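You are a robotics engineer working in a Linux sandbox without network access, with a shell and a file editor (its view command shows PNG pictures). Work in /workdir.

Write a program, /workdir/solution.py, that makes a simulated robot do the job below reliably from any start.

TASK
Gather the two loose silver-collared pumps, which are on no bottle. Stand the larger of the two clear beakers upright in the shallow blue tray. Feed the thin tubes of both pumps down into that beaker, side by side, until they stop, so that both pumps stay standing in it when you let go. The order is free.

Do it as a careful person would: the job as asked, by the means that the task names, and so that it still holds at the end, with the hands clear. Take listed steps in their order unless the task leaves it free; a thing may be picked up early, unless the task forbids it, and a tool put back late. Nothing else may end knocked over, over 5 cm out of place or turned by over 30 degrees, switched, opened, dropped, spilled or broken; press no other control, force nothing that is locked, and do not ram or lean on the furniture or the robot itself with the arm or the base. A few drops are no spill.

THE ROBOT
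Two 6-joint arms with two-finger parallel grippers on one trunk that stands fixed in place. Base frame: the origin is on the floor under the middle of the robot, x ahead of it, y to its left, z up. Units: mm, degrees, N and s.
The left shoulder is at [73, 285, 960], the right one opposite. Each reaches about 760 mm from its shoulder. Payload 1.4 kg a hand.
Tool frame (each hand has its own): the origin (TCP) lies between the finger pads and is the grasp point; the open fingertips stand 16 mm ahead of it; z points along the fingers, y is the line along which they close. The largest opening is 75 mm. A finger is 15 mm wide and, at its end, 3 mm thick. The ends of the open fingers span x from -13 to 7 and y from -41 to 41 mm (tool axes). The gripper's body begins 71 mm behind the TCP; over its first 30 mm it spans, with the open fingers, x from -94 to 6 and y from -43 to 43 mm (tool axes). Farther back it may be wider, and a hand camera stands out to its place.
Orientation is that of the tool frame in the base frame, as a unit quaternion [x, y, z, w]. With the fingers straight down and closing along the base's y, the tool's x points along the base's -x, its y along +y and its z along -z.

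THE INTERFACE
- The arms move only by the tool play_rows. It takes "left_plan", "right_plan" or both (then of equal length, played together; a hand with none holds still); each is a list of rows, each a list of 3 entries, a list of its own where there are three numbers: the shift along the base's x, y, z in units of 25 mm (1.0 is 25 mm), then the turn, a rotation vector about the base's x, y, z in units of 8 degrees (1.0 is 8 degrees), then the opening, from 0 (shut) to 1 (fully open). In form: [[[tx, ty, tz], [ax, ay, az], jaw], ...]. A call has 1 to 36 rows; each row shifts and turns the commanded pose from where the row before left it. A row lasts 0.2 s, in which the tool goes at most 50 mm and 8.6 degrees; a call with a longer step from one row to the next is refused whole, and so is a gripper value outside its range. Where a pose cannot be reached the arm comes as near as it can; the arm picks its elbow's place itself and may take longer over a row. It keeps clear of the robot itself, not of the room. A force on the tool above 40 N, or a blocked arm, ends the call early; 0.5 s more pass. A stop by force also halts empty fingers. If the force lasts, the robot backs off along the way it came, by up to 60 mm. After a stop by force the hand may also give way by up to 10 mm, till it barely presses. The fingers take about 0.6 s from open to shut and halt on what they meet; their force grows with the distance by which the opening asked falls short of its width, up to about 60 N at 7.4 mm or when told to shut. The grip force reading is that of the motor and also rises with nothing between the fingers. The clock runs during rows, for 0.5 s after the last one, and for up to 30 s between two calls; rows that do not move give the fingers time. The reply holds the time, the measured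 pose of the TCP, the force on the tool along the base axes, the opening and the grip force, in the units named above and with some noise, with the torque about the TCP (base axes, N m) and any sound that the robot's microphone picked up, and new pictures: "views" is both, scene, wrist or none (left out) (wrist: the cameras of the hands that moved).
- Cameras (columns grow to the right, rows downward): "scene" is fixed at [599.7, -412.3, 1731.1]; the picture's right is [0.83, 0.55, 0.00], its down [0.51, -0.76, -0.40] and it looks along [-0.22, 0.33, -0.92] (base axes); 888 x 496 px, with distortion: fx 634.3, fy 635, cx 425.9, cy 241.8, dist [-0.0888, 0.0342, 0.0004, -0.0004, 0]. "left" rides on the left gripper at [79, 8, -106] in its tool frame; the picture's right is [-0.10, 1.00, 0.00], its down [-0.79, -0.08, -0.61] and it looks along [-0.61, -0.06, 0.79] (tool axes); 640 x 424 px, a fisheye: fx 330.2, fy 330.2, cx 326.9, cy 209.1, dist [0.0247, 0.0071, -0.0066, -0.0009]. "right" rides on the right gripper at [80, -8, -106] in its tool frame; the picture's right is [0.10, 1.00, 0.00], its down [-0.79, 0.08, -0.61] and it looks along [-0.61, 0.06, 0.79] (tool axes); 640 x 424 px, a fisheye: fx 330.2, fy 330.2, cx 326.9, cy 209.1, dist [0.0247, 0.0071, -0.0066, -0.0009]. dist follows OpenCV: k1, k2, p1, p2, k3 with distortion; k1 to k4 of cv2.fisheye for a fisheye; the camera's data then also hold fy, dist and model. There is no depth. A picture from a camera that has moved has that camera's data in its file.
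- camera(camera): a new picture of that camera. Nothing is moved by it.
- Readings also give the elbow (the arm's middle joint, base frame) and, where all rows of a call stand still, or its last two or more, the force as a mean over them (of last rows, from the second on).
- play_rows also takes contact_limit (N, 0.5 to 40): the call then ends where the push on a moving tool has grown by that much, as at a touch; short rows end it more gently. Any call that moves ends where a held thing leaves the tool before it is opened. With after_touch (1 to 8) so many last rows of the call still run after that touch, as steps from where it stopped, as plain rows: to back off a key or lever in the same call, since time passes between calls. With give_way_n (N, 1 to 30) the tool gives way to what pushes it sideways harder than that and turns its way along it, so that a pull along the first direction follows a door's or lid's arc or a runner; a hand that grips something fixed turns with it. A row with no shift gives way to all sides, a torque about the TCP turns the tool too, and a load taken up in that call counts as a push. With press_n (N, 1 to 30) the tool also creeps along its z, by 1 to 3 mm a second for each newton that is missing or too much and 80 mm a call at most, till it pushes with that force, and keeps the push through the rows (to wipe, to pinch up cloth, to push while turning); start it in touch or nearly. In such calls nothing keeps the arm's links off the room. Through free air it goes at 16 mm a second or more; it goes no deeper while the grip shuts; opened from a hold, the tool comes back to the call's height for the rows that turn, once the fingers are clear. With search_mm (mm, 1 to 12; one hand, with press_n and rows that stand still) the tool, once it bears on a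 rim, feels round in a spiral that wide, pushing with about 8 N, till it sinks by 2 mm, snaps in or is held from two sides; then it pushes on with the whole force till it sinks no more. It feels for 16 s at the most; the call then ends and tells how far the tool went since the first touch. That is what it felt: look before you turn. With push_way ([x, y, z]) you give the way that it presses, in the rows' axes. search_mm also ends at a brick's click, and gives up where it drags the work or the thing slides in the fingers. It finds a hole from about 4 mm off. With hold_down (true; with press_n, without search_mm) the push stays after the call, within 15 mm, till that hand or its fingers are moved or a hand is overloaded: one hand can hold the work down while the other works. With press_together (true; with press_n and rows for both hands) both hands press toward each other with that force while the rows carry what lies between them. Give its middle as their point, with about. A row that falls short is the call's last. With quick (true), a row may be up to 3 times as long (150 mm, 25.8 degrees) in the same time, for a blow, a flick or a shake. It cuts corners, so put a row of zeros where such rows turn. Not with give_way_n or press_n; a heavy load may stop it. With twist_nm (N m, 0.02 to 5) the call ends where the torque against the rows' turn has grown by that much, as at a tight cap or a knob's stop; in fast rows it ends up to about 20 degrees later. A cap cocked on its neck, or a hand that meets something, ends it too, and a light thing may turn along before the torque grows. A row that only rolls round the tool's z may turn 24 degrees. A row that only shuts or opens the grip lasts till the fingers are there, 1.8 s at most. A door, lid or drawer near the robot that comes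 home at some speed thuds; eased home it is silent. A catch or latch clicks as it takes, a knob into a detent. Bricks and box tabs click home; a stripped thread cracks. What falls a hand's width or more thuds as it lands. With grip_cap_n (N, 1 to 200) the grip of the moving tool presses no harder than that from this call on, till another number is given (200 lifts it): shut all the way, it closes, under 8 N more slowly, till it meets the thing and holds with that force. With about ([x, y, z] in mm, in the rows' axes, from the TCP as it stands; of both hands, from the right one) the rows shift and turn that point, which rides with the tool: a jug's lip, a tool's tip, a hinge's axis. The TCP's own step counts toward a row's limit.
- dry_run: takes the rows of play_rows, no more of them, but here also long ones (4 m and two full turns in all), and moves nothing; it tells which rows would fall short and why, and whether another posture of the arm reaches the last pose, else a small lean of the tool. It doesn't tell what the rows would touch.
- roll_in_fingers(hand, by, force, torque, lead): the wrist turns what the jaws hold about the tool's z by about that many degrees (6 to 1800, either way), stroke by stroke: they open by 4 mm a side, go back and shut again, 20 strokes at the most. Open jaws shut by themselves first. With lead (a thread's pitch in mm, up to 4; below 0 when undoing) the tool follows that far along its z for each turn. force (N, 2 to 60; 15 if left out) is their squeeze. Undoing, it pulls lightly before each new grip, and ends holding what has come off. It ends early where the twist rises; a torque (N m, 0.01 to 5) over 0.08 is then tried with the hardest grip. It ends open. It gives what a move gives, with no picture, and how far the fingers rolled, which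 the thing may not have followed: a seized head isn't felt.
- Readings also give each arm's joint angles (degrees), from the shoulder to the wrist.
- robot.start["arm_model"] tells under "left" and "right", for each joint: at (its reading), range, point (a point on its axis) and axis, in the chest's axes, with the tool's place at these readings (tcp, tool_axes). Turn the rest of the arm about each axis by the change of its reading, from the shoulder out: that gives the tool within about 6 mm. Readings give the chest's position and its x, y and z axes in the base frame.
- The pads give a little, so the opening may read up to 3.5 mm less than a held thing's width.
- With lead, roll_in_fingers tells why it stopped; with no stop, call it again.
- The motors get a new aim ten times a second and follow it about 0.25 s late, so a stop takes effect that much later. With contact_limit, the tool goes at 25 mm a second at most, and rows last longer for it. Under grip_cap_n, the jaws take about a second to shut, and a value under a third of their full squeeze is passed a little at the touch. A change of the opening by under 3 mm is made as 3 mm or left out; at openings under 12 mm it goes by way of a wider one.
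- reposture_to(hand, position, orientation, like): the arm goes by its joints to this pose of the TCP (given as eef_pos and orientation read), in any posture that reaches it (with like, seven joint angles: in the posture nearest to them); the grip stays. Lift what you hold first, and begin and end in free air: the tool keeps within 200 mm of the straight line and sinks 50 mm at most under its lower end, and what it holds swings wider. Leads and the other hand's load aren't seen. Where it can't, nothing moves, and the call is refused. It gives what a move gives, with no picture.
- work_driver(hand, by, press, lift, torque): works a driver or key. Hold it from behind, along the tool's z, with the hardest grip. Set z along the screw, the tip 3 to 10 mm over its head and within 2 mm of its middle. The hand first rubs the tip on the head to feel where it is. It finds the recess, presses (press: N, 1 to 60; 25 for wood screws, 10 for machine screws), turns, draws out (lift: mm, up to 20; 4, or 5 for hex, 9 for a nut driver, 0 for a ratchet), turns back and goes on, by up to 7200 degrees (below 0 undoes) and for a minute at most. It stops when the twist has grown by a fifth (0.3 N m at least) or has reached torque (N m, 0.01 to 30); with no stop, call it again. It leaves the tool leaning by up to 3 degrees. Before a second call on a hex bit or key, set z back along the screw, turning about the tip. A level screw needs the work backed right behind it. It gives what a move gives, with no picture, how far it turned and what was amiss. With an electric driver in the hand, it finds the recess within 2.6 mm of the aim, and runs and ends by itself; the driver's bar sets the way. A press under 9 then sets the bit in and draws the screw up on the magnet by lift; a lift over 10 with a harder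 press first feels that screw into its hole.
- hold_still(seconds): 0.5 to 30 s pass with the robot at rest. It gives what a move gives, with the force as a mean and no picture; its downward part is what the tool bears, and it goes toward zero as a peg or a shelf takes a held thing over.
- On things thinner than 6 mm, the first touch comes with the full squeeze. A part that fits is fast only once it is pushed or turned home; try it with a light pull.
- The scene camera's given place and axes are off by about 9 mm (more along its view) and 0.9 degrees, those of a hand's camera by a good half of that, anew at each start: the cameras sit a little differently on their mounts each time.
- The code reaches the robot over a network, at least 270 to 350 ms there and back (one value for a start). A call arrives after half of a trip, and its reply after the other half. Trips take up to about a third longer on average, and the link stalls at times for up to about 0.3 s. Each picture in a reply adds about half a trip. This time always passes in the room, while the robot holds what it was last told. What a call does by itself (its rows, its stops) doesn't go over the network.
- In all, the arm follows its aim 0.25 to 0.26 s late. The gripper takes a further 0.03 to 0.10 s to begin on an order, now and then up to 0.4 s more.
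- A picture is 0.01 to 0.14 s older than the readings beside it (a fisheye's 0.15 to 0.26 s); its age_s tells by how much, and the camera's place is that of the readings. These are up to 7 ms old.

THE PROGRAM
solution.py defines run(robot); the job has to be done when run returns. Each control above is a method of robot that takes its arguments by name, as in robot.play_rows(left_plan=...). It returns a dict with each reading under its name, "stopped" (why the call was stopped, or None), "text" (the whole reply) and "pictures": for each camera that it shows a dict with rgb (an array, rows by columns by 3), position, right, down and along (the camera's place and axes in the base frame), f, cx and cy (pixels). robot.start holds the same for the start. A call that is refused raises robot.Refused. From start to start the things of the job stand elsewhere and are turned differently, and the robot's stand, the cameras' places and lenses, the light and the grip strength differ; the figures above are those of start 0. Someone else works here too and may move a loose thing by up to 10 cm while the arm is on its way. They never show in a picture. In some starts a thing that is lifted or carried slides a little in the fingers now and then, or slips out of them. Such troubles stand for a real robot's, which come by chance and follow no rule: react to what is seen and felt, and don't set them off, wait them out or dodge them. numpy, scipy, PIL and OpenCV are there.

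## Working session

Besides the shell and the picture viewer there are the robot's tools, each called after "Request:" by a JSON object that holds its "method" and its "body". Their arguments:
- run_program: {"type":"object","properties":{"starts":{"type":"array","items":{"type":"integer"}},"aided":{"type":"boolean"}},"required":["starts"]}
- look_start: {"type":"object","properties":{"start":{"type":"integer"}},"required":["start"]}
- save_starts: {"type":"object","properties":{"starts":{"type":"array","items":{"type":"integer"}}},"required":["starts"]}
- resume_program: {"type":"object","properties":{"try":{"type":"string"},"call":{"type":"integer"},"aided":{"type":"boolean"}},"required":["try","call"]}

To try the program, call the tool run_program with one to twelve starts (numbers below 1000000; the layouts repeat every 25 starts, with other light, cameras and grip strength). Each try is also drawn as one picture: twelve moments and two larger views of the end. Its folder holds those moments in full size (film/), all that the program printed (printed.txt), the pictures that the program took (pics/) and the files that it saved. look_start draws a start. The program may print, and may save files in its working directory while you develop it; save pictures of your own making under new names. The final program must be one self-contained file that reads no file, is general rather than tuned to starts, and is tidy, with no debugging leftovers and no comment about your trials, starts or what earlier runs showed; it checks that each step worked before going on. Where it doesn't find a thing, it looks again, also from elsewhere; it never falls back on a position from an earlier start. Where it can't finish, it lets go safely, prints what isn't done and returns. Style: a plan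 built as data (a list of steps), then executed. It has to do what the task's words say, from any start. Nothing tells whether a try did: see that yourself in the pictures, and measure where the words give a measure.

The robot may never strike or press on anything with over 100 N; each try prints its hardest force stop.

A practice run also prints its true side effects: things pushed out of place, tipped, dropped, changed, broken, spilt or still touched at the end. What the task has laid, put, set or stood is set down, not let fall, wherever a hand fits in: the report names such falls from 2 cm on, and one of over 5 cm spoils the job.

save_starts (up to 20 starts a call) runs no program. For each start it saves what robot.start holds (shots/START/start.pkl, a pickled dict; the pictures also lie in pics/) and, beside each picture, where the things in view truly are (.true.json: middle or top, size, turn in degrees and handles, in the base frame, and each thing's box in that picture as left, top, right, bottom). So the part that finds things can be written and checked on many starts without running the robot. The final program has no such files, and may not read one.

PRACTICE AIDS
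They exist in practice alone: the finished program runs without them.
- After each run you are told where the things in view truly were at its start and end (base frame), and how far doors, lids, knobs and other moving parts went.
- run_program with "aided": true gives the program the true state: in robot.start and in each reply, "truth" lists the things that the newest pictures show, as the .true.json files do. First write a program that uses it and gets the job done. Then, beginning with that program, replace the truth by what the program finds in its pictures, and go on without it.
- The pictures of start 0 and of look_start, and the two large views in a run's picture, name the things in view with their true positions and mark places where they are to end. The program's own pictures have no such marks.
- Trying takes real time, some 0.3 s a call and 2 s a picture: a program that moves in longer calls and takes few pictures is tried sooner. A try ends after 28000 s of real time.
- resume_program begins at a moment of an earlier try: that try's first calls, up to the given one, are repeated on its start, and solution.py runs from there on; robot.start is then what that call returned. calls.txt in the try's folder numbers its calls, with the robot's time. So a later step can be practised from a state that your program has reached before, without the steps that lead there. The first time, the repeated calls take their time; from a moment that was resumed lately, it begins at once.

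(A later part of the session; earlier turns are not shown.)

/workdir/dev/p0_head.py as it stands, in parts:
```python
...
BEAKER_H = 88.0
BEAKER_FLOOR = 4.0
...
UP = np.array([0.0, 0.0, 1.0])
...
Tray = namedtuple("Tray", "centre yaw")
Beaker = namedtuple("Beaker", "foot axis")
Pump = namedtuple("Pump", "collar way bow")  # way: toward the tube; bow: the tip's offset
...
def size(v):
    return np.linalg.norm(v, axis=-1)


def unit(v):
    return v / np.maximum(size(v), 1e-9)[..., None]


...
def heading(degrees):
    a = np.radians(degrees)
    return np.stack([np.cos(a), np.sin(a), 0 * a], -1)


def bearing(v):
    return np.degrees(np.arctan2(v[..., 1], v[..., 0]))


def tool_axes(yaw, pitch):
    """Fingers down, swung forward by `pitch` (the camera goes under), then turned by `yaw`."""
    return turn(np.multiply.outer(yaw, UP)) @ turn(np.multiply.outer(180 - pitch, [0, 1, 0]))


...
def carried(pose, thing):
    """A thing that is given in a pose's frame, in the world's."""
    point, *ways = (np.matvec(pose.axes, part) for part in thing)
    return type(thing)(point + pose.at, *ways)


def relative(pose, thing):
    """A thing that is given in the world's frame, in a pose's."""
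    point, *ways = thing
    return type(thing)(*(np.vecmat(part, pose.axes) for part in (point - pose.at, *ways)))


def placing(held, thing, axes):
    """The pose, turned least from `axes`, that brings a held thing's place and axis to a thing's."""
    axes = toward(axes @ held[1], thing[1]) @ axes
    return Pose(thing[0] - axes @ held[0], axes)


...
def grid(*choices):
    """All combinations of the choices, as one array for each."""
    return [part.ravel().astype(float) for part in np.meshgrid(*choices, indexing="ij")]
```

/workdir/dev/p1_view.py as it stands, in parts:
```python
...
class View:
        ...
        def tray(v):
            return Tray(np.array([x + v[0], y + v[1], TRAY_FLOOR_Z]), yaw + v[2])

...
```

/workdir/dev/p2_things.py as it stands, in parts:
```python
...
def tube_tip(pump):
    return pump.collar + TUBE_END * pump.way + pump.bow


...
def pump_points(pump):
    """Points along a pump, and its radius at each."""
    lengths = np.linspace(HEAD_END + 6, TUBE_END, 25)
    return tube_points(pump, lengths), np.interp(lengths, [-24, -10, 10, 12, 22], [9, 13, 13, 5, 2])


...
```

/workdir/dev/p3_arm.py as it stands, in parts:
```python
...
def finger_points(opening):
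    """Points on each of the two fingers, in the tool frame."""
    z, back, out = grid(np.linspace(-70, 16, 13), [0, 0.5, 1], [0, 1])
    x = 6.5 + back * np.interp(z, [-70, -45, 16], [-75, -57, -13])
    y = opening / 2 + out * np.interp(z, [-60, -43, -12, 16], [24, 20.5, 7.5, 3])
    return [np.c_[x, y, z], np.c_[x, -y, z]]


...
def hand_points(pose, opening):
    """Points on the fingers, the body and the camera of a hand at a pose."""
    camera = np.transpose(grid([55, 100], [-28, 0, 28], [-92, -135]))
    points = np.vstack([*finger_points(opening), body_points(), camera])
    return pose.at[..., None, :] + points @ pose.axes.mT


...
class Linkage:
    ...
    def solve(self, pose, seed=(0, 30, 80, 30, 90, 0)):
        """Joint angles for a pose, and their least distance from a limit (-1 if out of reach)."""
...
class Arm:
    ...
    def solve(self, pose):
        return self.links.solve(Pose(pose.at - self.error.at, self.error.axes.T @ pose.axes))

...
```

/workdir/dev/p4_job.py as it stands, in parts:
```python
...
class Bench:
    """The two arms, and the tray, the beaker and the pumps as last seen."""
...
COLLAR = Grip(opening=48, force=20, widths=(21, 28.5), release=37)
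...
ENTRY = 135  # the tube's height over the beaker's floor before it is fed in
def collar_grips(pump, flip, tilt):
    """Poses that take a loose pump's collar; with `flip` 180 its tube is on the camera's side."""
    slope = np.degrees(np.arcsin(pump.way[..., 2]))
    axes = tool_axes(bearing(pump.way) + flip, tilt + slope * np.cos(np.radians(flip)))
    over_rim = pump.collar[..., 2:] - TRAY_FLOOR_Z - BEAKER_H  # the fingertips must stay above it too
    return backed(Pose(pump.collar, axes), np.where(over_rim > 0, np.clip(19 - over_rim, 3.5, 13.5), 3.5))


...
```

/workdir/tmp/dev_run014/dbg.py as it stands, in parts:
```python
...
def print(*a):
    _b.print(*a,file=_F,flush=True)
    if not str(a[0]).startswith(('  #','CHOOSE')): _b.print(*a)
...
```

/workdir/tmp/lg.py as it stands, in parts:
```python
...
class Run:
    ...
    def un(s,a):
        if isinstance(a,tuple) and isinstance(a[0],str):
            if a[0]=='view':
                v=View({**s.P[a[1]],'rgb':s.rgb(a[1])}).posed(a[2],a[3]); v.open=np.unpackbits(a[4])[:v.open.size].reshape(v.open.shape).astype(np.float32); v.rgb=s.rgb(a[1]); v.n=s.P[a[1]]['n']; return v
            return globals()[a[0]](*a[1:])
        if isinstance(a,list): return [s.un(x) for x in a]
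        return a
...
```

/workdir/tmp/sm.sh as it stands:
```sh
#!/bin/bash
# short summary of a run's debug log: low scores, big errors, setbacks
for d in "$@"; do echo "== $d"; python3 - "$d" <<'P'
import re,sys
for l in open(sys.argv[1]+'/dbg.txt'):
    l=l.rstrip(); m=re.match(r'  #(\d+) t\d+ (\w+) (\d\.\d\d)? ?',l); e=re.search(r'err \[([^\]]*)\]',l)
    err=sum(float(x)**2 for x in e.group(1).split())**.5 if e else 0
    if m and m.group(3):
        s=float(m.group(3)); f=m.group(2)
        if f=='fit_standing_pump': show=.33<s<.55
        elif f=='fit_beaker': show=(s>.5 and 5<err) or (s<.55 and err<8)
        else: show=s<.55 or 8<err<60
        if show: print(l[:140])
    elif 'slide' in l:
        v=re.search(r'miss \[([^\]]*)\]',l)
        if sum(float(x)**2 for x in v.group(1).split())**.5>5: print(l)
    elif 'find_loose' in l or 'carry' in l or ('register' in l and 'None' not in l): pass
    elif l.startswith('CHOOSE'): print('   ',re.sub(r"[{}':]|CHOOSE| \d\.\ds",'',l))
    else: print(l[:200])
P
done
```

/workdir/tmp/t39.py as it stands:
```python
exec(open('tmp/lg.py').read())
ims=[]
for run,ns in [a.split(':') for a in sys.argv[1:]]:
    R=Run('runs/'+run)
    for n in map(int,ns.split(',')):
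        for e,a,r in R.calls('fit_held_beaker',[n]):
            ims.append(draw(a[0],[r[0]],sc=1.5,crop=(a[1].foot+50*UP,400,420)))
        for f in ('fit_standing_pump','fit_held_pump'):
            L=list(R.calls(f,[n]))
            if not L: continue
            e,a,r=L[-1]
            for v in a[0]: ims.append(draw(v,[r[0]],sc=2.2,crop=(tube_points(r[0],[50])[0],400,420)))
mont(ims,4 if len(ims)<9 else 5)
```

Request:
{"method": "run_program", "body": {"starts": [40,41,42,43,44,45]}}

```text
start 40: the program ran to its end; ended at 496 s after 161 calls; force stops 0; side effects: none; picture: runs/017_start40/film.png
truly, at the start (base frame, mm): large beaker middle [473.0, -195.0, 824.0], turned 72.0 degrees; pump tray top [419.0, 48.0, 784.0], turned 10.0 degrees; spare treatment pump middle [418.0, -100.0, 793.0], turned -90.0 degrees; beaker top [473.0, -195.0, 784.0], turned 72.0 degrees; spare treatment pump middle [353.0, 210.0, 793.0], turned 90.0 degrees; pump tray middle [419.0, 48.0, 791.0], turned 10.0 degrees; second spare pump head middle [425.0, 210.0, 793.0], slid to -0.0 (shut 0.0, open 5.0); first spare pump head middle [345.0, -100.0, 793.0], slid to -0.0 (shut 0.0, open 5.0); round bottle middle [617.0, 161.0, 799.0], turned 2.0 degrees; round bottle middle [655.0, 161.0, 799.0], turned 2.0 degrees; round bottle middle [658.0, 16.0, 799.0], turned 103.0 degrees; round bottle middle [693.0, 162.0, 799.0], turned 1.0 degrees; stirring paddle middle [585.0, -610.0, 784.0], turned -87.0 degrees; treatment pump middle [668.0, 19.0, 799.0], turned 103.0 degrees
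truly, at the end (base frame, mm): large beaker middle [423.0, 51.0, 828.0], turned 72.0 degrees; pump tray top [419.0, 48.0, 784.0], turned 10.0 degrees; spare treatment pump middle [424.0, 59.0, 845.0], turned 98.0 degrees; beaker top [423.0, 51.0, 788.0], turned 72.0 degrees; spare treatment pump middle [423.0, 46.0, 846.0], turned -58.0 degrees; first spare pump head middle [436.0, 100.0, 903.0], slid to -0.0 (shut 0.0, open 5.0); overcap middle [603.0, 485.0, 914.0], turned -78.0 degrees; clear square bottle pump head middle [603.0, 485.0, 916.0], slid to -0.0 (shut 0.0, open 5.0); short treatment pump middle [603.0, 485.0, 848.0], turned -78.0 degrees; square bottle middle [603.0, 485.0, 838.0], turned -78.0 degrees; second spare pump head middle [436.0, 13.0, 910.0], slid to -0.0 (shut 0.0, open 5.0); pump tray middle [419.0, 48.0, 791.0], turned 10.0 degrees
truly, parts that move: second spare pump head slides from 0 (shut) to 5 (open) mm: -0 at the start, -0 to -0 on the way, -0 at the end; first spare pump head slides from 0 (shut) to 5 (open) mm: -0 at the start, -0 to -0 on the way, -0 at the end; clear square bottle pump head slides from 0 (shut) to 5 (open) mm: -0 at the start, -0 to -0 on the way, -0 at the end; clear lotion sample bottle pump head slides from 0 (shut) to 5 (open) mm: -0 at the start, -0 to -0 on the way, -0 at the end; clear round bottle pump head slides from 0 (shut) to 5 (open) mm: -0 at the start, -0 to -0 on the way, -0 at the end
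Setback: the beaker is not where it was
The job is done.
calls 161 pics 49 clock 495.5

start 41: the program ran to its end; ended at 481 s after 151 calls; force stops 0; side effects: none; picture: runs/017_start41/film.png
truly, at the start (base frame, mm): large beaker middle [485.0, -281.0, 824.0], turned 130.0 degrees; pump tray top [480.0, -40.0, 784.0], turned 0.0 degrees; spare treatment pump middle [468.0, -200.0, 793.0], turned -90.0 degrees; beaker top [485.0, -281.0, 784.0], turned 130.0 degrees; spare treatment pump middle [403.0, 110.0, 793.0], turned 90.0 degrees; first spare pump head middle [395.0, -200.0, 793.0], slid to -0.0 (shut 0.0, open 5.0); second spare pump head middle [475.0, 110.0, 793.0], slid to -0.0 (shut 0.0, open 5.0); pump tray middle [480.0, -40.0, 791.0], turned 0.0 degrees; round bottle middle [667.0, 61.0, 799.0], turned 2.0 degrees
truly, at the end (base frame, mm): large beaker middle [483.0, -38.0, 828.0], turned 128.0 degrees; pump tray top [480.0, -40.0, 784.0], turned 0.0 degrees; spare treatment pump middle [485.0, -30.0, 846.0], turned 96.0 degrees; beaker top [483.0, -38.0, 788.0], turned 128.0 degrees; spare treatment pump middle [487.0, -47.0, 843.0], turned -74.0 degrees; second spare pump head middle [505.0, -81.0, 905.0], slid to -0.0 (shut 0.0, open 5.0); overcap middle [653.0, 385.0, 914.0], turned -78.0 degrees; clear square bottle pump head middle [653.0, 385.0, 916.0], slid to -0.0 (shut 0.0, open 5.0)
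truly, parts that move: first spare pump head slides from 0 (shut) to 5 (open) mm: -0 at the start, -0 to -0 on the way, -0 at the end; second spare pump head slides from 0 (shut) to 5 (open) mm: -0 at the start, -0 to -0 on the way, -0 at the end; clear square bottle pump head slides from 0 (shut) to 5 (open) mm: -0 at the start, -0 to -0 on the way, -0 at the end; clear lotion sample bottle pump head slides from 0 (shut) to 5 (open) mm: -0 at the start, -0 to -0 on the way, -0 at the end; clear round bottle pump head slides from 0 (shut) to 5 (open) mm: -0 at the start, -0 to -0 on the way, -0 at the end
The job is done.
calls 151 pics 46 clock 480.5

start 42: the program ran to its end; ended at 472 s after 152 calls; force stops 0; side effects: none; picture: runs/017_start42/film.png
truly, at the start (base frame, mm): large beaker middle [459.0, -261.0, 824.0], turned 36.0 degrees; pump tray top [430.0, 10.0, 784.0], turned 0.0 degrees; spare treatment pump middle [418.0, -150.0, 793.0], turned -90.0 degrees; beaker top [459.0, -261.0, 784.0], turned 36.0 degrees; spare treatment pump middle [353.0, 160.0, 793.0], turned 90.0 degrees; pump tray middle [430.0, 10.0, 791.0], turned 0.0 degrees; second spare pump head middle [425.0, 160.0, 793.0], slid to -0.0 (shut 0.0, open 5.0); first spare pump head middle [345.0, -150.0, 793.0], slid to -0.0 (shut 0.0, open 5.0); round bottle middle [617.0, 111.0, 799.0], turned 2.0 degrees; round bottle middle [658.0, -34.0, 799.0], turned 103.0 degrees; round bottle middle [655.0, 111.0, 799.0], turned 2.0 degrees; stirring paddle middle [585.0, -660.0, 784.0], turned -87.0 degrees
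truly, at the end (base frame, mm): large beaker middle [433.0, 11.0, 828.0], turned 38.0 degrees; pump tray top [430.0, 10.0, 784.0], turned 0.0 degrees; spare treatment pump middle [436.0, 19.0, 845.0], turned 106.0 degrees; beaker top [433.0, 11.0, 788.0], turned 38.0 degrees; spare treatment pump middle [435.0, 10.0, 846.0], turned -60.0 degrees; overcap middle [603.0, 435.0, 914.0], turned -78.0 degrees; clear square bottle pump head middle [603.0, 435.0, 916.0], slid to -0.0 (shut 0.0, open 5.0); short treatment pump middle [603.0, 435.0, 848.0], turned -78.0 degrees; first spare pump head middle [445.0, 61.0, 904.0], slid to -0.0 (shut 0.0, open 5.0); square bottle middle [603.0, 435.0, 838.0], turned -78.0 degrees
truly, parts that move: second spare pump head slides from 0 (shut) to 5 (open) mm: -0 at the start, -0 to -0 on the way, -0 at the end; first spare pump head slides from 0 (shut) to 5 (open) mm: -0 at the start, -0 to -0 on the way, -0 at the end; clear square bottle pump head slides from 0 (shut) to 5 (open) mm: -0 at the start, -0 to -0 on the way, -0 at the end; clear lotion sample bottle pump head slides from 0 (shut) to 5 (open) mm: -0 at the start, -0 to -0 on the way, -0 at the end; clear round bottle pump head slides from 0 (shut) to 5 (open) mm: -0 at the start, -0 to -0 on the way, -0 at the end
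The job is done.
calls 152 pics 46 clock 472.2

start 43: the program ran to its end; ended at 502 s after 159 calls; force stops 0; side effects: none; picture: runs/017_start43/film.png
truly, at the start (base frame, mm): large beaker middle [527.0, -231.0, 824.0], turned 179.0 degrees; pump tray top [480.0, 10.0, 784.0], turned 0.0 degrees; spare treatment pump middle [468.0, -150.0, 793.0], turned -90.0 degrees; beaker top [527.0, -231.0, 784.0], turned 179.0 degrees; spare treatment pump middle [403.0, 160.0, 793.0], turned 90.0 degrees; second spare pump head middle [475.0, 160.0, 793.0], slid to -0.0 (shut 0.0, open 5.0); pump tray middle [480.0, 10.0, 791.0], turned 0.0 degrees; first spare pump head middle [395.0, -150.0, 793.0], slid to -0.0 (shut 0.0, open 5.0); round bottle middle [667.0, 111.0, 799.0], turned 2.0 degrees
truly, at the end (base frame, mm): large beaker middle [487.0, 13.0, 828.0], turned 175.0 degrees; pump tray top [480.0, 10.0, 784.0], turned 0.0 degrees; spare treatment pump middle [487.0, 24.0, 845.0], turned 33.0 degrees; beaker top [487.0, 13.0, 788.0], turned 175.0 degrees; spare treatment pump middle [491.0, 5.0, 843.0], turned -74.0 degrees; overcap middle [653.0, 435.0, 914.0], turned -78.0 degrees; clear square bottle pump head middle [653.0, 435.0, 916.0], slid to -0.0 (shut 0.0, open 5.0)
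truly, parts that move: second spare pump head slides from 0 (shut) to 5 (open) mm: -0 at the start, -0 to -0 on the way, -0 at the end; first spare pump head slides from 0 (shut) to 5 (open) mm: -0 at the start, -0 to -0 on the way, -0 at the end; clear square bottle pump head slides from 0 (shut) to 5 (open) mm: -0 at the start, -0 to -0 on the way, -0 at the end; clear lotion sample bottle pump head slides from 0 (shut) to 5 (open) mm: -0 at the start, -0 to -0 on the way, -0 at the end; clear round bottle pump head slides from 0 (shut) to 5 (open) mm: -0 at the start, -0 to -0 on the way, -0 at the end
Setback: the beaker is not where it was
The job is done.
calls 159 pics 49 clock 502.3

start 44: the program ran to its end; ended at 484 s after 156 calls; force stops 0; side effects: none; picture: runs/017_start44/film.png
truly, at the start (base frame, mm): large beaker middle [539.0, -292.0, 824.0], turned 92.0 degrees; pump tray top [530.0, -40.0, 784.0], turned 0.0 degrees; spare treatment pump middle [518.0, -200.0, 793.0], turned -90.0 degrees; beaker top [539.0, -292.0, 784.0], turned 92.0 degrees; spare treatment pump middle [453.0, 110.0, 793.0], turned 90.0 degrees; first spare pump head middle [445.0, -200.0, 793.0], slid to -0.0 (shut 0.0, open 5.0); second spare pump head middle [525.0, 110.0, 793.0], slid to -0.0 (shut 0.0, open 5.0); pump tray middle [530.0, -40.0, 791.0], turned 0.0 degrees
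truly, at the end (base frame, mm): large beaker middle [534.0, -37.0, 828.0], turned 96.0 degrees; pump tray top [530.0, -40.0, 784.0], turned 0.0 degrees; spare treatment pump middle [538.0, -30.0, 846.0], turned 92.0 degrees; beaker top [534.0, -37.0, 788.0], turned 96.0 degrees; spare treatment pump middle [541.0, -43.0, 844.0], turned -54.0 degrees
truly, parts that move: first spare pump head slides from 0 (shut) to 5 (open) mm: -0 at the start, -0 to -0 on the way, -0 at the end; second spare pump head slides from 0 (shut) to 5 (open) mm: -0 at the start, -0 to -0 on the way, -0 at the end; clear lotion sample bottle pump head slides from 0 (shut) to 5 (open) mm: -0 at the start, -0 to -0 on the way, -0 at the end; clear round bottle pump head slides from 0 (shut) to 5 (open) mm: -0 at the start, -0 to -0 on the way, -0 at the end; clear square bottle pump head slides from 0 (shut) to 5 (open) mm: -0 at the start, -0 to -0 on the way, -0 at the end
Setback: the beaker is not where it was
The job is done.
calls 156 pics 49 clock 484.1

start 45: the program ran to its end; ended at 486 s after 161 calls; force stops 0; side effects: none; picture: runs/017_start45/film.png
truly, at the start (base frame, mm): large beaker middle [467.0, -173.0, 824.0], turned 178.0 degrees; pump tray top [405.0, 55.0, 784.0], turned -5.0 degrees; spare treatment pump middle [418.0, -100.0, 793.0], turned -90.0 degrees; beaker top [467.0, -173.0, 784.0], turned 178.0 degrees; spare treatment pump middle [353.0, 210.0, 793.0], turned 90.0 degrees; first spare pump head middle [345.0, -100.0, 793.0], slid to -0.0 (shut 0.0, open 5.0); pump tray middle [405.0, 55.0, 791.0], turned -5.0 degrees; second spare pump head middle [425.0, 210.0, 793.0], slid to -0.0 (shut 0.0, open 5.0); drip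 tray middle [675.0, -345.0, 791.0], turned -90.0 degrees; overcap middle [727.0, -397.0, 927.0], turned -90.0 degrees; clear lotion sample bottle pump head middle [727.0, -397.0, 929.0], slid to -0.0 (shut 0.0, open 5.0); treatment pump middle [727.0, -397.0, 857.0], turned -90.0 degrees; round bottle middle [658.0, 16.0, 799.0], turned 103.0 degrees; lotion sample bottle middle [727.0, -397.0, 846.0], turned -90.0 degrees; round bottle middle [617.0, 161.0, 799.0], turned 2.0 degrees
truly, at the end (base frame, mm): large beaker middle [421.0, 60.0, 828.0], turned 162.0 degrees; pump tray top [405.0, 55.0, 784.0], turned -5.0 degrees; spare treatment pump middle [420.0, 64.0, 846.0], turned 63.0 degrees; beaker top [421.0, 60.0, 788.0], turned 162.0 degrees; spare treatment pump middle [427.0, 59.0, 846.0], turned -65.0 degrees; first spare pump head middle [426.0, 97.0, 909.0], slid to -0.0 (shut 0.0, open 5.0); overcap middle [603.0, 485.0, 914.0], turned -78.0 degrees; clear square bottle pump head middle [603.0, 485.0, 916.0], slid to -0.0 (shut 0.0, open 5.0); short treatment pump middle [603.0, 485.0, 848.0], turned -78.0 degrees; square bottle middle [603.0, 485.0, 838.0], turned -78.0 degrees; second spare pump head middle [425.0, 23.0, 909.0], slid to -0.0 (shut 0.0, open 5.0); pump tray middle [405.0, 55.0, 791.0], turned -5.0 degrees
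truly, parts that move: first spare pump head slides from 0 (shut) to 5 (open) mm: -0 at the start, -0 to -0 on the way, -0 at the end; second spare pump head slides from 0 (shut) to 5 (open) mm: -0 at the start, -0 to -0 on the way, -0 at the end; clear lotion sample bottle pump head slides from 0 (shut) to 5 (open) mm: -0 at the start, -0 to -0 on the way, -0 at the end; clear square bottle pump head slides from 0 (shut) to 5 (open) mm: -0 at the start, -0 to -0 on the way, -0 at the end; clear round bottle pump head slides from 0 (shut) to 5 (open) mm: -0 at the start, -0 to -0 on the way, -0 at the end
The job is done.
calls 161 pics 48 clock 485.9
```

```bash
cd /workdir && tmp/sm.sh runs/017_* | grep -v "^    \|calls\|job is done" | cut -c1-150
```

```text
== runs/017_start40
  #5 t10 fit_beaker 0.26 foot [319.6  25.1 784. ] (0.1s)
  #9 t25 fit_beaker 0.05 foot [ 470.3 -162.   780. ] (0.1s)
Setback: the beaker is not where it was
  #12 t33 fit_beaker 0.26 foot [317.2  24.5 784. ] (0.1s)
  #98 t305 register None (0.0s)
  #101 t310 register None (0.0s)
== runs/017_start41
  #5 t11 fit_beaker 0.14 foot [409.4  23.5 784. ] (0.2s)
  #91 t291 register None (0.0s)
  #94 t297 register None (0.0s)
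  #112 t359 register None (0.0s)
== runs/017_start42
  #5 t11 fit_beaker 0.14 foot [358.4  51.6 784. ] (0.3s)
  #90 t282 register None (0.0s)
  #93 t287 register None (0.0s)
== runs/017_start43
  #5 t10 fit_beaker 0.08 foot [398.8  60.8 784. ] (0.2s)
  #9 t25 fit_beaker 0.11 foot [ 528.9 -226.   780. ] (0.1s)
Setback: the beaker is not where it was
  #12 t34 fit_beaker 0.07 foot [398.8  60.5 784. ] (0.1s)
  #100 t313 register None (0.0s)
  #103 t319 register None (0.0s)
== runs/017_start44
  #5 t11 fit_beaker 0.23 foot [463.2 -96.2 784. ] (0.2s)
  #9 t26 fit_beaker 0.08 foot [ 569.5 -294.7  780. ] (0.1s)
Setback: the beaker is not where it was
  #12 t35 fit_beaker 0.23 foot [463.4 -96.  784. ] (0.3s)
  #20 t56 fit_beaker 0.49 foot [ 628.1 -362.1  780. ] (0.1s)
  #44 t136 register None (0.1s)
  #97 t299 register None (0.0s)
  #100 t304 register None (0.0s)
  #118 t366 register None (0.0s)
== runs/017_start45
  #5 t11 fit_beaker 0.14 foot [330.3  -3.7 784. ] (0.1s)
  #13 t32 fit_beaker 0.53 foot [ 467.6 -162.6  780. ] (0.1s)
  #97 t287 register None (0.0s)
  #134 t401 fit_held_pump 0.52 collar [408.9  99.7 923.8] brg -88 el -61 bow 6 (0.7s)
  #141 t418 fit_held_pump 0.46 collar [422.5  42.5 889.2] brg 90 el -62 bow 7 (0.6s)
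  #148 t436 fit_held_pump 0.22 collar [415.6  40.7 887.4] brg 106 el -63 bow 2 (0.6s)
```

View /workdir/runs/017_start43/film.png

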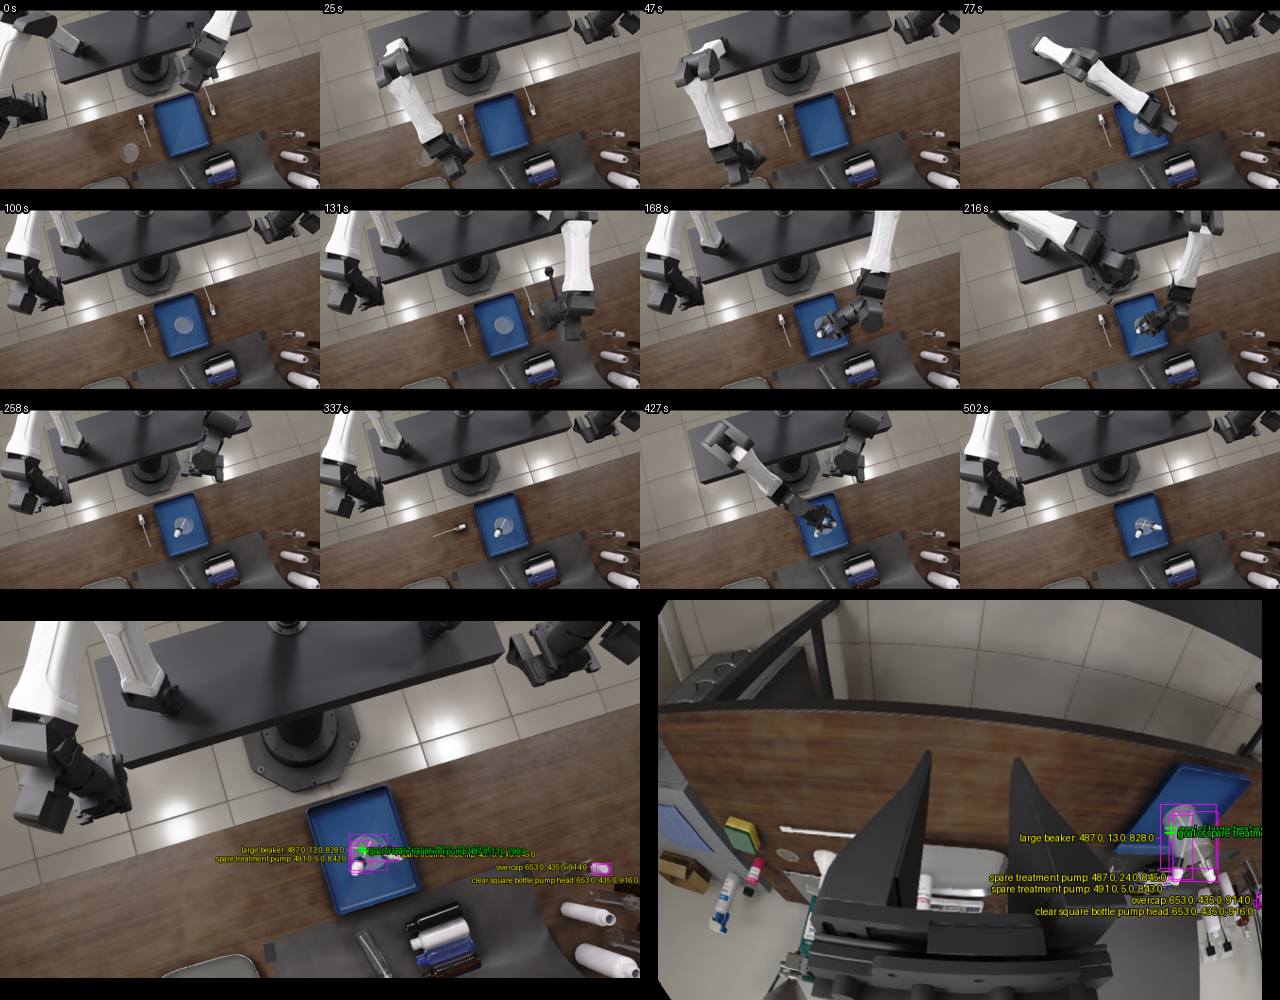

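```bash
cd /workdir && sed -n '/CHOOSE feed the tube in right/,$p' runs/017_start45/dbg.txt | cut -c1-130; python3 tmp/t39.py 017_start45:124,134,141,148,149,159
```

```text
CHOOSE feed the tube in right {'yaw': 90, 'lean': 24}  0.2s
  #119 carry from 838 at 838 to 938 (0.0s)
  #120 carry from 938 at 1034 to 1043 (0.2s)
  #126 t382 fit_beaker 0.75 foot [410.9  64.7 784. ] (0.2s)
  #126 t382 fit_held_pump 0.92 collar [415.1  40.4 887.5] brg 97 el -59 bow 5 (0.6s)
  #127 t384 fit_held_pump 0.82 collar [ 407.8  106.8 1035.2] brg -96 el -70 bow 7 (0.6s)
  #133 t399 fit_beaker 0.73 foot [414.4  60.5 784. ] (0.2s)
  #133 t399 fit_held_pump 0.89 collar [415.7  40.3 887.7] brg 90 el -63 bow 7 (0.6s)
  #134 t401 fit_held_pump 0.52 collar [408.9  99.7 923.8] brg -88 el -61 bow 6 (0.7s)
  #137 slide right calls 2 miss [ 3.1  3.5 12.9] w 26.2
  #141 t418 fit_beaker 0.74 foot [418.6  62.8 784. ] (0.2s)
  #141 t418 fit_held_pump 0.46 collar [422.5  42.5 889.2] brg 90 el -62 bow 7 (0.6s)
  #142 t420 fit_held_pump 0.55 collar [417.4  86.8 905.3] brg -73 el -65 bow 7 (0.6s)
  #144 slide right calls 2 miss [3.1 1.4 5.1] w 26.2
  #148 t436 fit_beaker 0.75 foot [422.9  65.5 784. ] (0.2s)
  #148 t436 fit_held_pump 0.22 collar [415.6  40.7 887.4] brg 106 el -63 bow 2 (0.6s)
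  #149 t438 fit_held_pump 0.67 collar [422.7  86.4 897.2] brg -87 el -65 bow 5 (1.1s)
  #156 t464 register [ -2.8   0.5 -16.1  -0.   -0.1   0. ] (0.1s)
  #160 t478 fit_beaker 0.67 foot [422.8  68.4 784. ] (0.2s)
  #160 t478 fit_standing_pump 0.77 collar [427.8  43.7 887.7] brg 86 el -61 bow 7 (0.9s)
  #160 t478 fit_standing_pump 0.76 collar [426.2  92.1 888.1] brg -101 el -62 bow 6 (0.8s)
  #161 t486 find_loose_pumps none (0.2s)
The job is done.
calls 161 pics 48 clock 485.9
```

View /workdir/tmp/m.png

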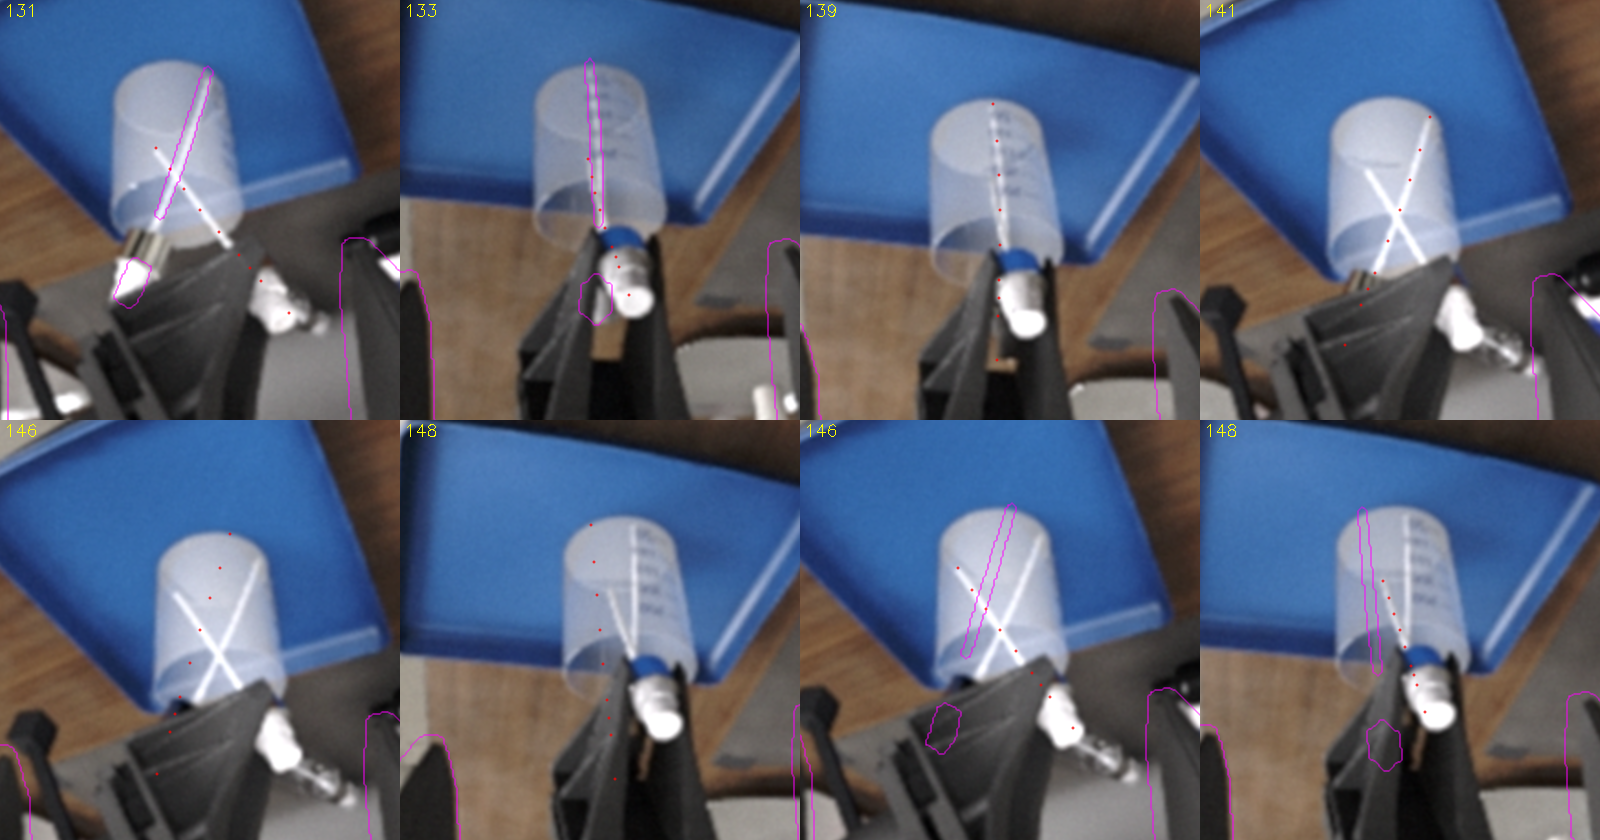

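```bash
cd /workdir && cat > tmp/t48.py <<'E'
exec(open('tmp/lg.py').read())
import re
class Rb: pass
for d in sorted(glob.glob('runs/'+sys.argv[1]+'_*')):
    R=Run(d); txt=open(d+'/dbg.txt').read()
    ch=re.findall(r"CHOOSE feed the tube in (\w+) \{'yaw': (-?\d+), 'lean': (\d+)",txt)
    B=[(e['n'],e['r'][0][1]) for e in R.L if e['f']=='fit_beaker' and e['a'][3][0]==25]
    S=[(e['n'],R.un(e['r'][0])) for e in R.L if e['f']=='fit_standing_pump' and e['r'][1]>.45]
    if len(S)<3: continue
    n1=S[0][0]; n2=S[-3][0]
    at=lambda n:[b for m,b in B if m==n][0]
    p1=S[-3][1]
    print(d[5:],'beaker',B[0][1][:2].round(),ch,'lean1 brg %.0f'%bearing(p1.collar-at(n2)),'moved1 %.0f moved2 %.0f'%(size(at(n1)-B[0][1]),size(B[-1][1]-at(n2))),'final',[round(bearing(p.collar-B[-1][1])) for _,p in S[-2:]])
E
python3 tmp/t48.py '01[1237]' | sed "s/[(),']//g"
```

```text
011_start12 beaker [432.  -3.] [left -75 24 right 90 14] lean1 brg -67 moved1 1 moved2 1 final [66 -64]
011_start13 beaker [470.  48.] [left -75 24 right 90 24] lean1 brg -70 moved1 1 moved2 0 final [-63 86]
011_start14 beaker [408.  31.] [left -75 24 right 75 24] lean1 brg -71 moved1 1 moved2 2 final [-72 94]
011_start15 beaker [410.  51.] [left -75 24 right 90 14] lean1 brg -69 moved1 1 moved2 3 final [-72 71]
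011_start16 beaker [478. -30.] [left -75 24 right 90 19] lean1 brg -77 moved1 1 moved2 6 final [77 -88]
011_start17 beaker [431.  -7.] [left -75 24 right 90 14] lean1 brg -69 moved1 1 moved2 2 final [63 -73]
012_start18 beaker [486.   4.] [left -75 24 right 90 24] lean1 brg -74 moved1 0 moved2 1 final [-78 68]
012_start19 beaker [550. -35.] [left -75 24 right 90 14] lean1 brg -72 moved1 1 moved2 1 final [83 -73]
012_start20 beaker [416.  54.] [left -75 24 right 90 14] lean1 brg -70 moved1 2 moved2 2 final [-70 74]
012_start21 beaker [461.  14.] [left -75 24 right 90 14] lean1 brg -69 moved1 1 moved2 1 final [-68 68]
012_start22 beaker [459.  81.] [left -75 24 right 30 14] lean1 brg -69 moved1 1 moved2 2 final [53 -72]
012_start23 beaker [392.  62.] [left -75 24 right 90 24] lean1 brg -78 moved1 1 moved2 3 final [-68 72]
012_start24 beaker [549. -21.] [left -75 24 right 15 14] lean1 brg -77 moved1 0 moved2 3 final [32 -82]
012_start6 beaker [460.  12.] [left -75 24 right 90 14] lean1 brg -64 moved1 1 moved2 8 final [-59 71]
013_start19 beaker [546. -37.] [left -75 24 right 90 19] lean1 brg -78 moved1 3 moved2 1 final [82 -84]
013_start22 beaker [461.  79.] [left -75 24 right 90 19] lean1 brg -78 moved1 4 moved2 2 final [-79 82]
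013_start25 beaker [486. -65.] [left -75 24 right 30 14] lean1 brg -77 moved1 1 moved2 1 final [46 -75]
013_start26 beaker [458.   2.] [left -75 24 right 90 14] lean1 brg -67 moved1 2 moved2 2 final [-68 82]
013_start27 beaker [541.  37.] [left -75 24 right 90 19] lean1 brg -83 moved1 1 moved2 2 final [-80 75]
013_start28 beaker [532. -30.] [left -75 24 right 90 19] lean1 brg -84 moved1 1 moved2 1 final [77 -83]
017_start40 beaker [413.  78.] [left -75 24 right 90 14] lean1 brg -71 moved1 1 moved2 3 final [-75 76]
017_start41 beaker [484. -25.] [left -75 24 right 45 14] lean1 brg -65 moved1 1 moved2 0 final [54 -64]
017_start42 beaker [449.  24.] [left -75 24 right 90 19] lean1 brg -80 moved1 2 moved2 1 final [-78 75]
017_start43 beaker [481.  13.] [left -75 24 right 45 14] lean1 brg -62 moved1 2 moved2 5 final [-62 69]
017_start44 beaker [558. -45.] [left -75 24 right 45 14] lean1 brg -53 moved1 2 moved2 1 final [-50 46]
017_start45 beaker [410.  66.] [left -75 24 right 90 24] lean1 brg -79 moved1 2 moved2 13 final [-79 82]
```

```bash
cd /workdir && grep -h "CHOOSE take a pump" runs/01[1237]_*/dbg.txt | awk '{print $5,$8}' | sort | uniq -c; cat > tmp/t49.py <<'E'
exec(open('tmp/lg.py').read())
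class Rb: pass
R=Run('runs/017_start45'); st=pickle.load(open(R.d+'/log.pkl','rb'))[3]
rb=Rb(); rb.start=st; b=Bench(rb)
def ways():
    yaw,psi,lean=grid(np.arange(-105,106,15),np.arange(-80,81,20),[14,19,24]); return yaw,psi,lean
def poses_(held,beaker,yaw,psi,lean,h):
    out=heading(yaw+psi); l=np.radians(lean)[:,None]
    d=-np.cos(l)*UP-np.sin(l)*out
    axes=tool_axes(yaw,90-lean*np.cos(np.radians(psi)))
    tip=beaker.foot+(BEAKER_FLOOR+h)*UP+(18*min(h/BEAKER_H,1)-23)*out
    return placing((tube_tip(held),unit(tube_tip(held)-held.collar)),(tip,d),axes)
def ev(arm,held):
    yaw,psi,lean=ways(); rooms=[];margins=[]
    for h in (0,25,60,ENTRY):
        P=poses_(held,b.beaker,yaw,psi,lean,h)
        room=b.room(hand_points(P,COLLAR.release),but=None if h==0 else b.beaker)
        pts,rad=pump_points(carried(P,held))
        for p in b.standing:
            for q,r in zip(*pump_points(p)): room=np.minimum(room,(size(pts-q)-rad-r).min(-1)+8)
        rooms.append(room); margins.append(arm.solve(P)[1])
    return yaw,psi,lean,np.min(rooms,0),np.min(margins,0)
def held_for(t):
    p=Pump(np.array([0,0,793.]),heading(180),np.zeros(3)); return relative(collar_grips(p,180,t),p)
for xy in ([408,62],[480,10],[550,-40]):
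    b.tray=Tray(np.array([*xy,784.]),90.); b.beaker=Beaker(b.tray.centre,UP); b.standing=[]
    for t in (0,-10):
        yaw,psi,lean,room,m=ev(b.arms[0],held_for(t)); ok=(m>8)&(room>6)
        print(xy,'tilt',t,'left can lean to',sorted(set((yaw+psi)[ok].astype(int).tolist()))[::max(1,len(set((yaw+psi)[ok]))//1)],'..',(yaw+psi)[ok].max())
    for brg in (-150,-130,-110,-90,-70,-45,-20,0,20,45):
        o=heading(brg); col=b.beaker.foot+26*o+101*UP; tip=b.beaker.foot-32*o+5*UP
        b.standing=[Pump(col,unit(tip-col),np.zeros(3))]
        s='   %d:'%brg
        for t in (0,-10):
            yaw,psi,lean,room,m=ev(b.arms[1],held_for(t)); v=np.where(m>8,room,-99); k=v.argmax()
            v0=np.where(psi==0,v,-99)
            s+='  tilt %d room %.0f (yaw %d psi %d lean %d m %.0f; psi0 %.0f)'%(t,v[k],yaw[k],psi[k],lean[k],m[k],v0.max())
        print(s)
E
python3 tmp/t49.py
```

```text
     19 left 0.0
      7 left 10.0
      2 right -10.0
     25 right 0.0
      1 right 10.0
[408, 62] tilt 0 left can lean to [-170] .. 90.0
[408, 62] tilt -10 left can lean to [-185] .. 110.0
   -150:  tilt 0 room 6 (yaw 30 psi 20 lean 14 m 36; psi0 6)  tilt -10 room 7 (yaw 45 psi 40 lean 19 m 52; psi0 6)
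   -130:  tilt 0 room 6 (yaw 45 psi -20 lean 19 m 44; psi0 5)  tilt -10 room 7 (yaw 30 psi -60 lean 19 m 45; psi0 6)
   -110:  tilt 0 room 6 (yaw 75 psi 20 lean 19 m 51; psi0 5)  tilt -10 room 7 (yaw 90 psi 60 lean 19 m 42; psi0 6)
   -90:  tilt 0 room 6 (yaw 90 psi -20 lean 14 m 31; psi0 6)  tilt -10 room 7 (yaw 75 psi -40 lean 19 m 49; psi0 6)
   -70:  tilt 0 room 6 (yaw 105 psi -20 lean 19 m 22; psi0 5)  tilt -10 room 7 (yaw 90 psi -60 lean 19 m 30; psi0 6)
   -45:  tilt 0 room 6 (yaw 30 psi 60 lean 24 m 36; psi0 -3)  tilt -10 room 6 (yaw 45 psi 80 lean 19 m 31; psi0 4)
   -20:  tilt 0 room 6 (yaw -15 psi 60 lean 14 m 10; psi0 5)  tilt -10 room 7 (yaw -15 psi 80 lean 14 m 12; psi0 5)
   0:  tilt 0 room 6 (yaw 0 psi -60 lean 14 m 27; psi0 5)  tilt -10 room 7 (yaw 0 psi -80 lean 14 m 33; psi0 5)
   20:  tilt 0 room 6 (yaw 15 psi -60 lean 14 m 26; psi0 5)  tilt -10 room 7 (yaw 30 psi 80 lean 14 m 35; psi0 5)
   45:  tilt 0 room 6 (yaw 45 psi -60 lean 14 m 20; psi0 5)  tilt -10 room 7 (yaw 45 psi -80 lean 14 m 30; psi0 5)
[480, 10] tilt 0 left can lean to [-170] .. 90.0
[480, 10] tilt -10 left can lean to [-185] .. 110.0
   -150:  tilt 0 room 6 (yaw 30 psi 20 lean 14 m 36; psi0 6)  tilt -10 room 7 (yaw 45 psi 40 lean 19 m 56; psi0 6)
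   -130:  tilt 0 room 6 (yaw 45 psi -20 lean 19 m 47; psi0 5)  tilt -10 room 7 (yaw 30 psi -60 lean 19 m 47; psi0 6)
   -110:  tilt 0 room 6 (yaw 75 psi 20 lean 19 m 42; psi0 5)  tilt -10 room 7 (yaw 90 psi 60 lean 19 m 32; psi0 6)
   -90:  tilt 0 room 6 (yaw 90 psi -20 lean 14 m 22; psi0 6)  tilt -10 room 7 (yaw 75 psi -40 lean 19 m 40; psi0 6)
   -70:  tilt 0 room 6 (yaw 105 psi -20 lean 19 m 16; psi0 5)  tilt -10 room 7 (yaw 90 psi -60 lean 19 m 23; psi0 5)
   -45:  tilt 0 room 6 (yaw 30 psi 60 lean 24 m 35; psi0 3)  tilt -10 room 6 (yaw 45 psi 80 lean 19 m 32; psi0 4)
   -20:  tilt 0 room 6 (yaw -15 psi 60 lean 14 m 20; psi0 5)  tilt -10 room 7 (yaw -30 psi -80 lean 14 m 14; psi0 5)
   0:  tilt 0 room 6 (yaw 0 psi -60 lean 14 m 32; psi0 5)  tilt -10 room 7 (yaw 0 psi -80 lean 14 m 41; psi0 5)
   20:  tilt 0 room 6 (yaw 15 psi -60 lean 14 m 25; psi0 5)  tilt -10 room 7 (yaw 30 psi 80 lean 14 m 34; psi0 5)
   45:  tilt 0 room 6 (yaw 45 psi -60 lean 14 m 24; psi0 5)  tilt -10 room 7 (yaw 45 psi -80 lean 14 m 34; psi0 5)
[550, -40] tilt 0 left can lean to [-170] .. 90.0
[550, -40] tilt -10 left can lean to [-185] .. 110.0
   -150:  tilt 0 room 6 (yaw 30 psi -20 lean 14 m 40; psi0 6)  tilt -10 room 7 (yaw 45 psi 40 lean 19 m 63; psi0 6)
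   -130:  tilt 0 room 6 (yaw 45 psi -20 lean 19 m 53; psi0 5)  tilt -10 room 7 (yaw 30 psi -60 lean 19 m 52; psi0 6)
   -110:  tilt 0 room 6 (yaw 75 psi 20 lean 19 m 34; psi0 5)  tilt -10 room 7 (yaw 90 psi 60 lean 19 m 25; psi0 6)
   -90:  tilt 0 room 6 (yaw 90 psi -20 lean 14 m 16; psi0 6)  tilt -10 room 7 (yaw 75 psi -40 lean 19 m 34; psi0 6)
   -70:  tilt 0 room 6 (yaw 0 psi 60 lean 24 m 48; psi0 -2)  tilt -10 room 6 (yaw 15 psi 80 lean 19 m 42; psi0 3)
   -45:  tilt 0 room 6 (yaw 45 psi 60 lean 24 m 38; psi0 3)  tilt -10 room 7 (yaw -45 psi -80 lean 14 m 11; psi0 4)
   -20:  tilt 0 room 6 (yaw -15 psi 60 lean 14 m 31; psi0 5)  tilt -10 room 7 (yaw -30 psi -80 lean 14 m 22; psi0 5)
   0:  tilt 0 room 6 (yaw 0 psi -60 lean 14 m 32; psi0 5)  tilt -10 room 7 (yaw 0 psi -80 lean 14 m 40; psi0 5)
   20:  tilt 0 room 6 (yaw 15 psi -60 lean 14 m 28; psi0 5)  tilt -10 room 7 (yaw 30 psi 80 lean 14 m 37; psi0 5)
   45:  tilt 0 room 6 (yaw 45 psi -60 lean 14 m 30; psi0 5)  tilt -10 room 7 (yaw 45 psi 80 lean 14 m 37; psi0 5)
```

```bash
cd /workdir && cat > tmp/t50.py <<'E'
exec(open('tmp/t49.py').read().split('def ev(')[0])
def held_for(t):
    p=Pump(np.array([0,0,793.]),heading(180),np.zeros(3)); return relative(collar_grips(p,180,t),p)
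def dense(P):
    body=np.transpose(grid([6,-14,-34],np.linspace(-45,45,10),[-71,-86,-101]))
    cam=np.transpose(grid([30,55,78,100],[-28,-14,0,14,28],[-92,-113,-135]))
    pts=np.vstack([*finger_points(37),*finger_points(26),*finger_points(0),body,cam])
    return P.at[...,None,:]+pts@P.axes.mT
def ev(arm,held):
    yaw,psi,lean=ways(); H=[];C=[];T=[];E=[];M=[]
    for h in (0,12,25,60):
        P=poses_(held,b.beaker,yaw,psi,lean,h); hp=dense(P)
        pts,rad=pump_points(carried(P,held)); s=b.standing[0]; q,r=pump_points(s)
        H.append(np.min([(size(hp-a)-c).min(-1) for a,c in zip(q,r)],0))
        G=size(pts[:,:,None]-q)-rad[:,None]-r
        C.append(G[:,:8].min((1,2))); T.append(G[:,8:].min((1,2)))
        b.standing=[]; E.append(b.room(hp)); b.standing=[s]; M.append(arm.solve(P)[1])
    return yaw,psi,lean,*(np.min(x,0) for x in (H,C,T,E,M))
b.tray=Tray(np.array([408,62,784.]),90.); b.beaker=Beaker(b.tray.centre,UP)
for brg in (-150,-110,-75,-45,-20,0,20):
    o=heading(brg); col=b.beaker.foot+26*o+101*UP; tip=b.beaker.foot-32*o+5*UP
    b.standing=[Pump(col,unit(tip-col),np.zeros(3))]
    for t in (0,-10):
        yaw,psi,lean,H,C,T,E,m=ev(b.arms[1],held_for(t)); s='%4d t%3d'%(brg,t)
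        for lim in (0,40,80):
            v=np.where((m>8)&(abs(psi)<=lim)&(yaw>=15),np.minimum(np.minimum(H,C+3),E+3)+np.minimum(T,0),-99); k=v.argmax()
            s+=' | y%4d p%4d l%d H%3.0f C%3.0f T%3.0f E%3.0f'%(yaw[k],psi[k],lean[k],H[k],C[k],T[k],E[k])
        print(s)
E
python3 tmp/t50.py
```

```text
-150 t  0 | y  75 p   0 l19 H -5 C  7 T -1 E 13 | y 105 p -40 l24 H  3 C 15 T -3 E  6 | y 105 p -60 l24 H  8 C 16 T -3 E  6
-150 t-10 | y  30 p   0 l24 H  6 C 17 T -3 E  7 | y 105 p -40 l24 H  7 C 15 T -3 E  4 | y  90 p -80 l24 H 12 C 16 T -3 E  4
-110 t  0 | y  60 p   0 l24 H -2 C 17 T -3 E  8 | y  15 p  40 l24 H -1 C 16 T -3 E  6 | y  15 p  80 l24 H  6 C 16 T -3 E  0
-110 t-10 | y  60 p   0 l24 H  6 C 17 T -3 E  7 | y  60 p   0 l24 H  6 C 17 T -3 E  7 | y  15 p  80 l24 H 10 C 16 T -3 E  4
 -75 t  0 | y  60 p   0 l19 H -5 C  7 T -1 E 13 | y  15 p  40 l24 H  5 C 13 T -3 E  6 | y  15 p  60 l24 H 10 C 15 T -3 E  6
 -75 t-10 | y 105 p   0 l24 H  6 C 17 T -3 E  7 | y  15 p  40 l24 H  8 C 13 T -3 E  4 | y  15 p  40 l24 H  8 C 13 T -3 E  4
 -45 t  0 | y  90 p   0 l19 H -5 C  7 T -1 E 13 | y  45 p  40 l24 H  5 C 13 T -3 E  6 | y  30 p  60 l24 H  9 C 13 T -3 E  6
 -45 t-10 | y 105 p   0 l24 H  2 C 15 T -3 E  7 | y  45 p  40 l24 H  8 C 13 T -3 E  4 | y  15 p  80 l24 H  9 C 14 T -3 E  4
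 -20 t  0 | y  15 p   0 l14 H -5 C -3 T  4 E 18 | y  60 p  40 l24 H  5 C 11 T -3 E  6 | y  60 p  60 l24 H 10 C 14 T -3 E  6
 -20 t-10 | y  15 p   0 l14 H -5 C -3 T  4 E 17 | y  75 p  40 l24 H  8 C 13 T -3 E  4 | y  30 p  80 l24 H  7 C 13 T -3 E  4
   0 t  0 | y  15 p   0 l14 H -2 C -3 T  1 E 18 | y  90 p  40 l24 H  5 C 13 T -3 E  6 | y  75 p  60 l24 H  9 C 13 T -3 E  6
   0 t-10 | y  15 p   0 l14 H -1 C -3 T  1 E 17 | y  90 p  40 l24 H  8 C 13 T -3 E  4 | y  60 p  80 l24 H  9 C 14 T -3 E  4
  20 t  0 | y  30 p   0 l14 H -2 C -3 T -1 E 18 | y 105 p  40 l24 H  5 C 12 T -3 E  6 | y  90 p  60 l24 H  9 C 13 T -3 E  6
  20 t-10 | y  30 p   0 l14 H -1 C -3 T -1 E 17 | y 105 p  40 l24 H  7 C 12 T -3 E  4 | y  75 p  80 l24 H  8 C 13 T -3 E  4
```

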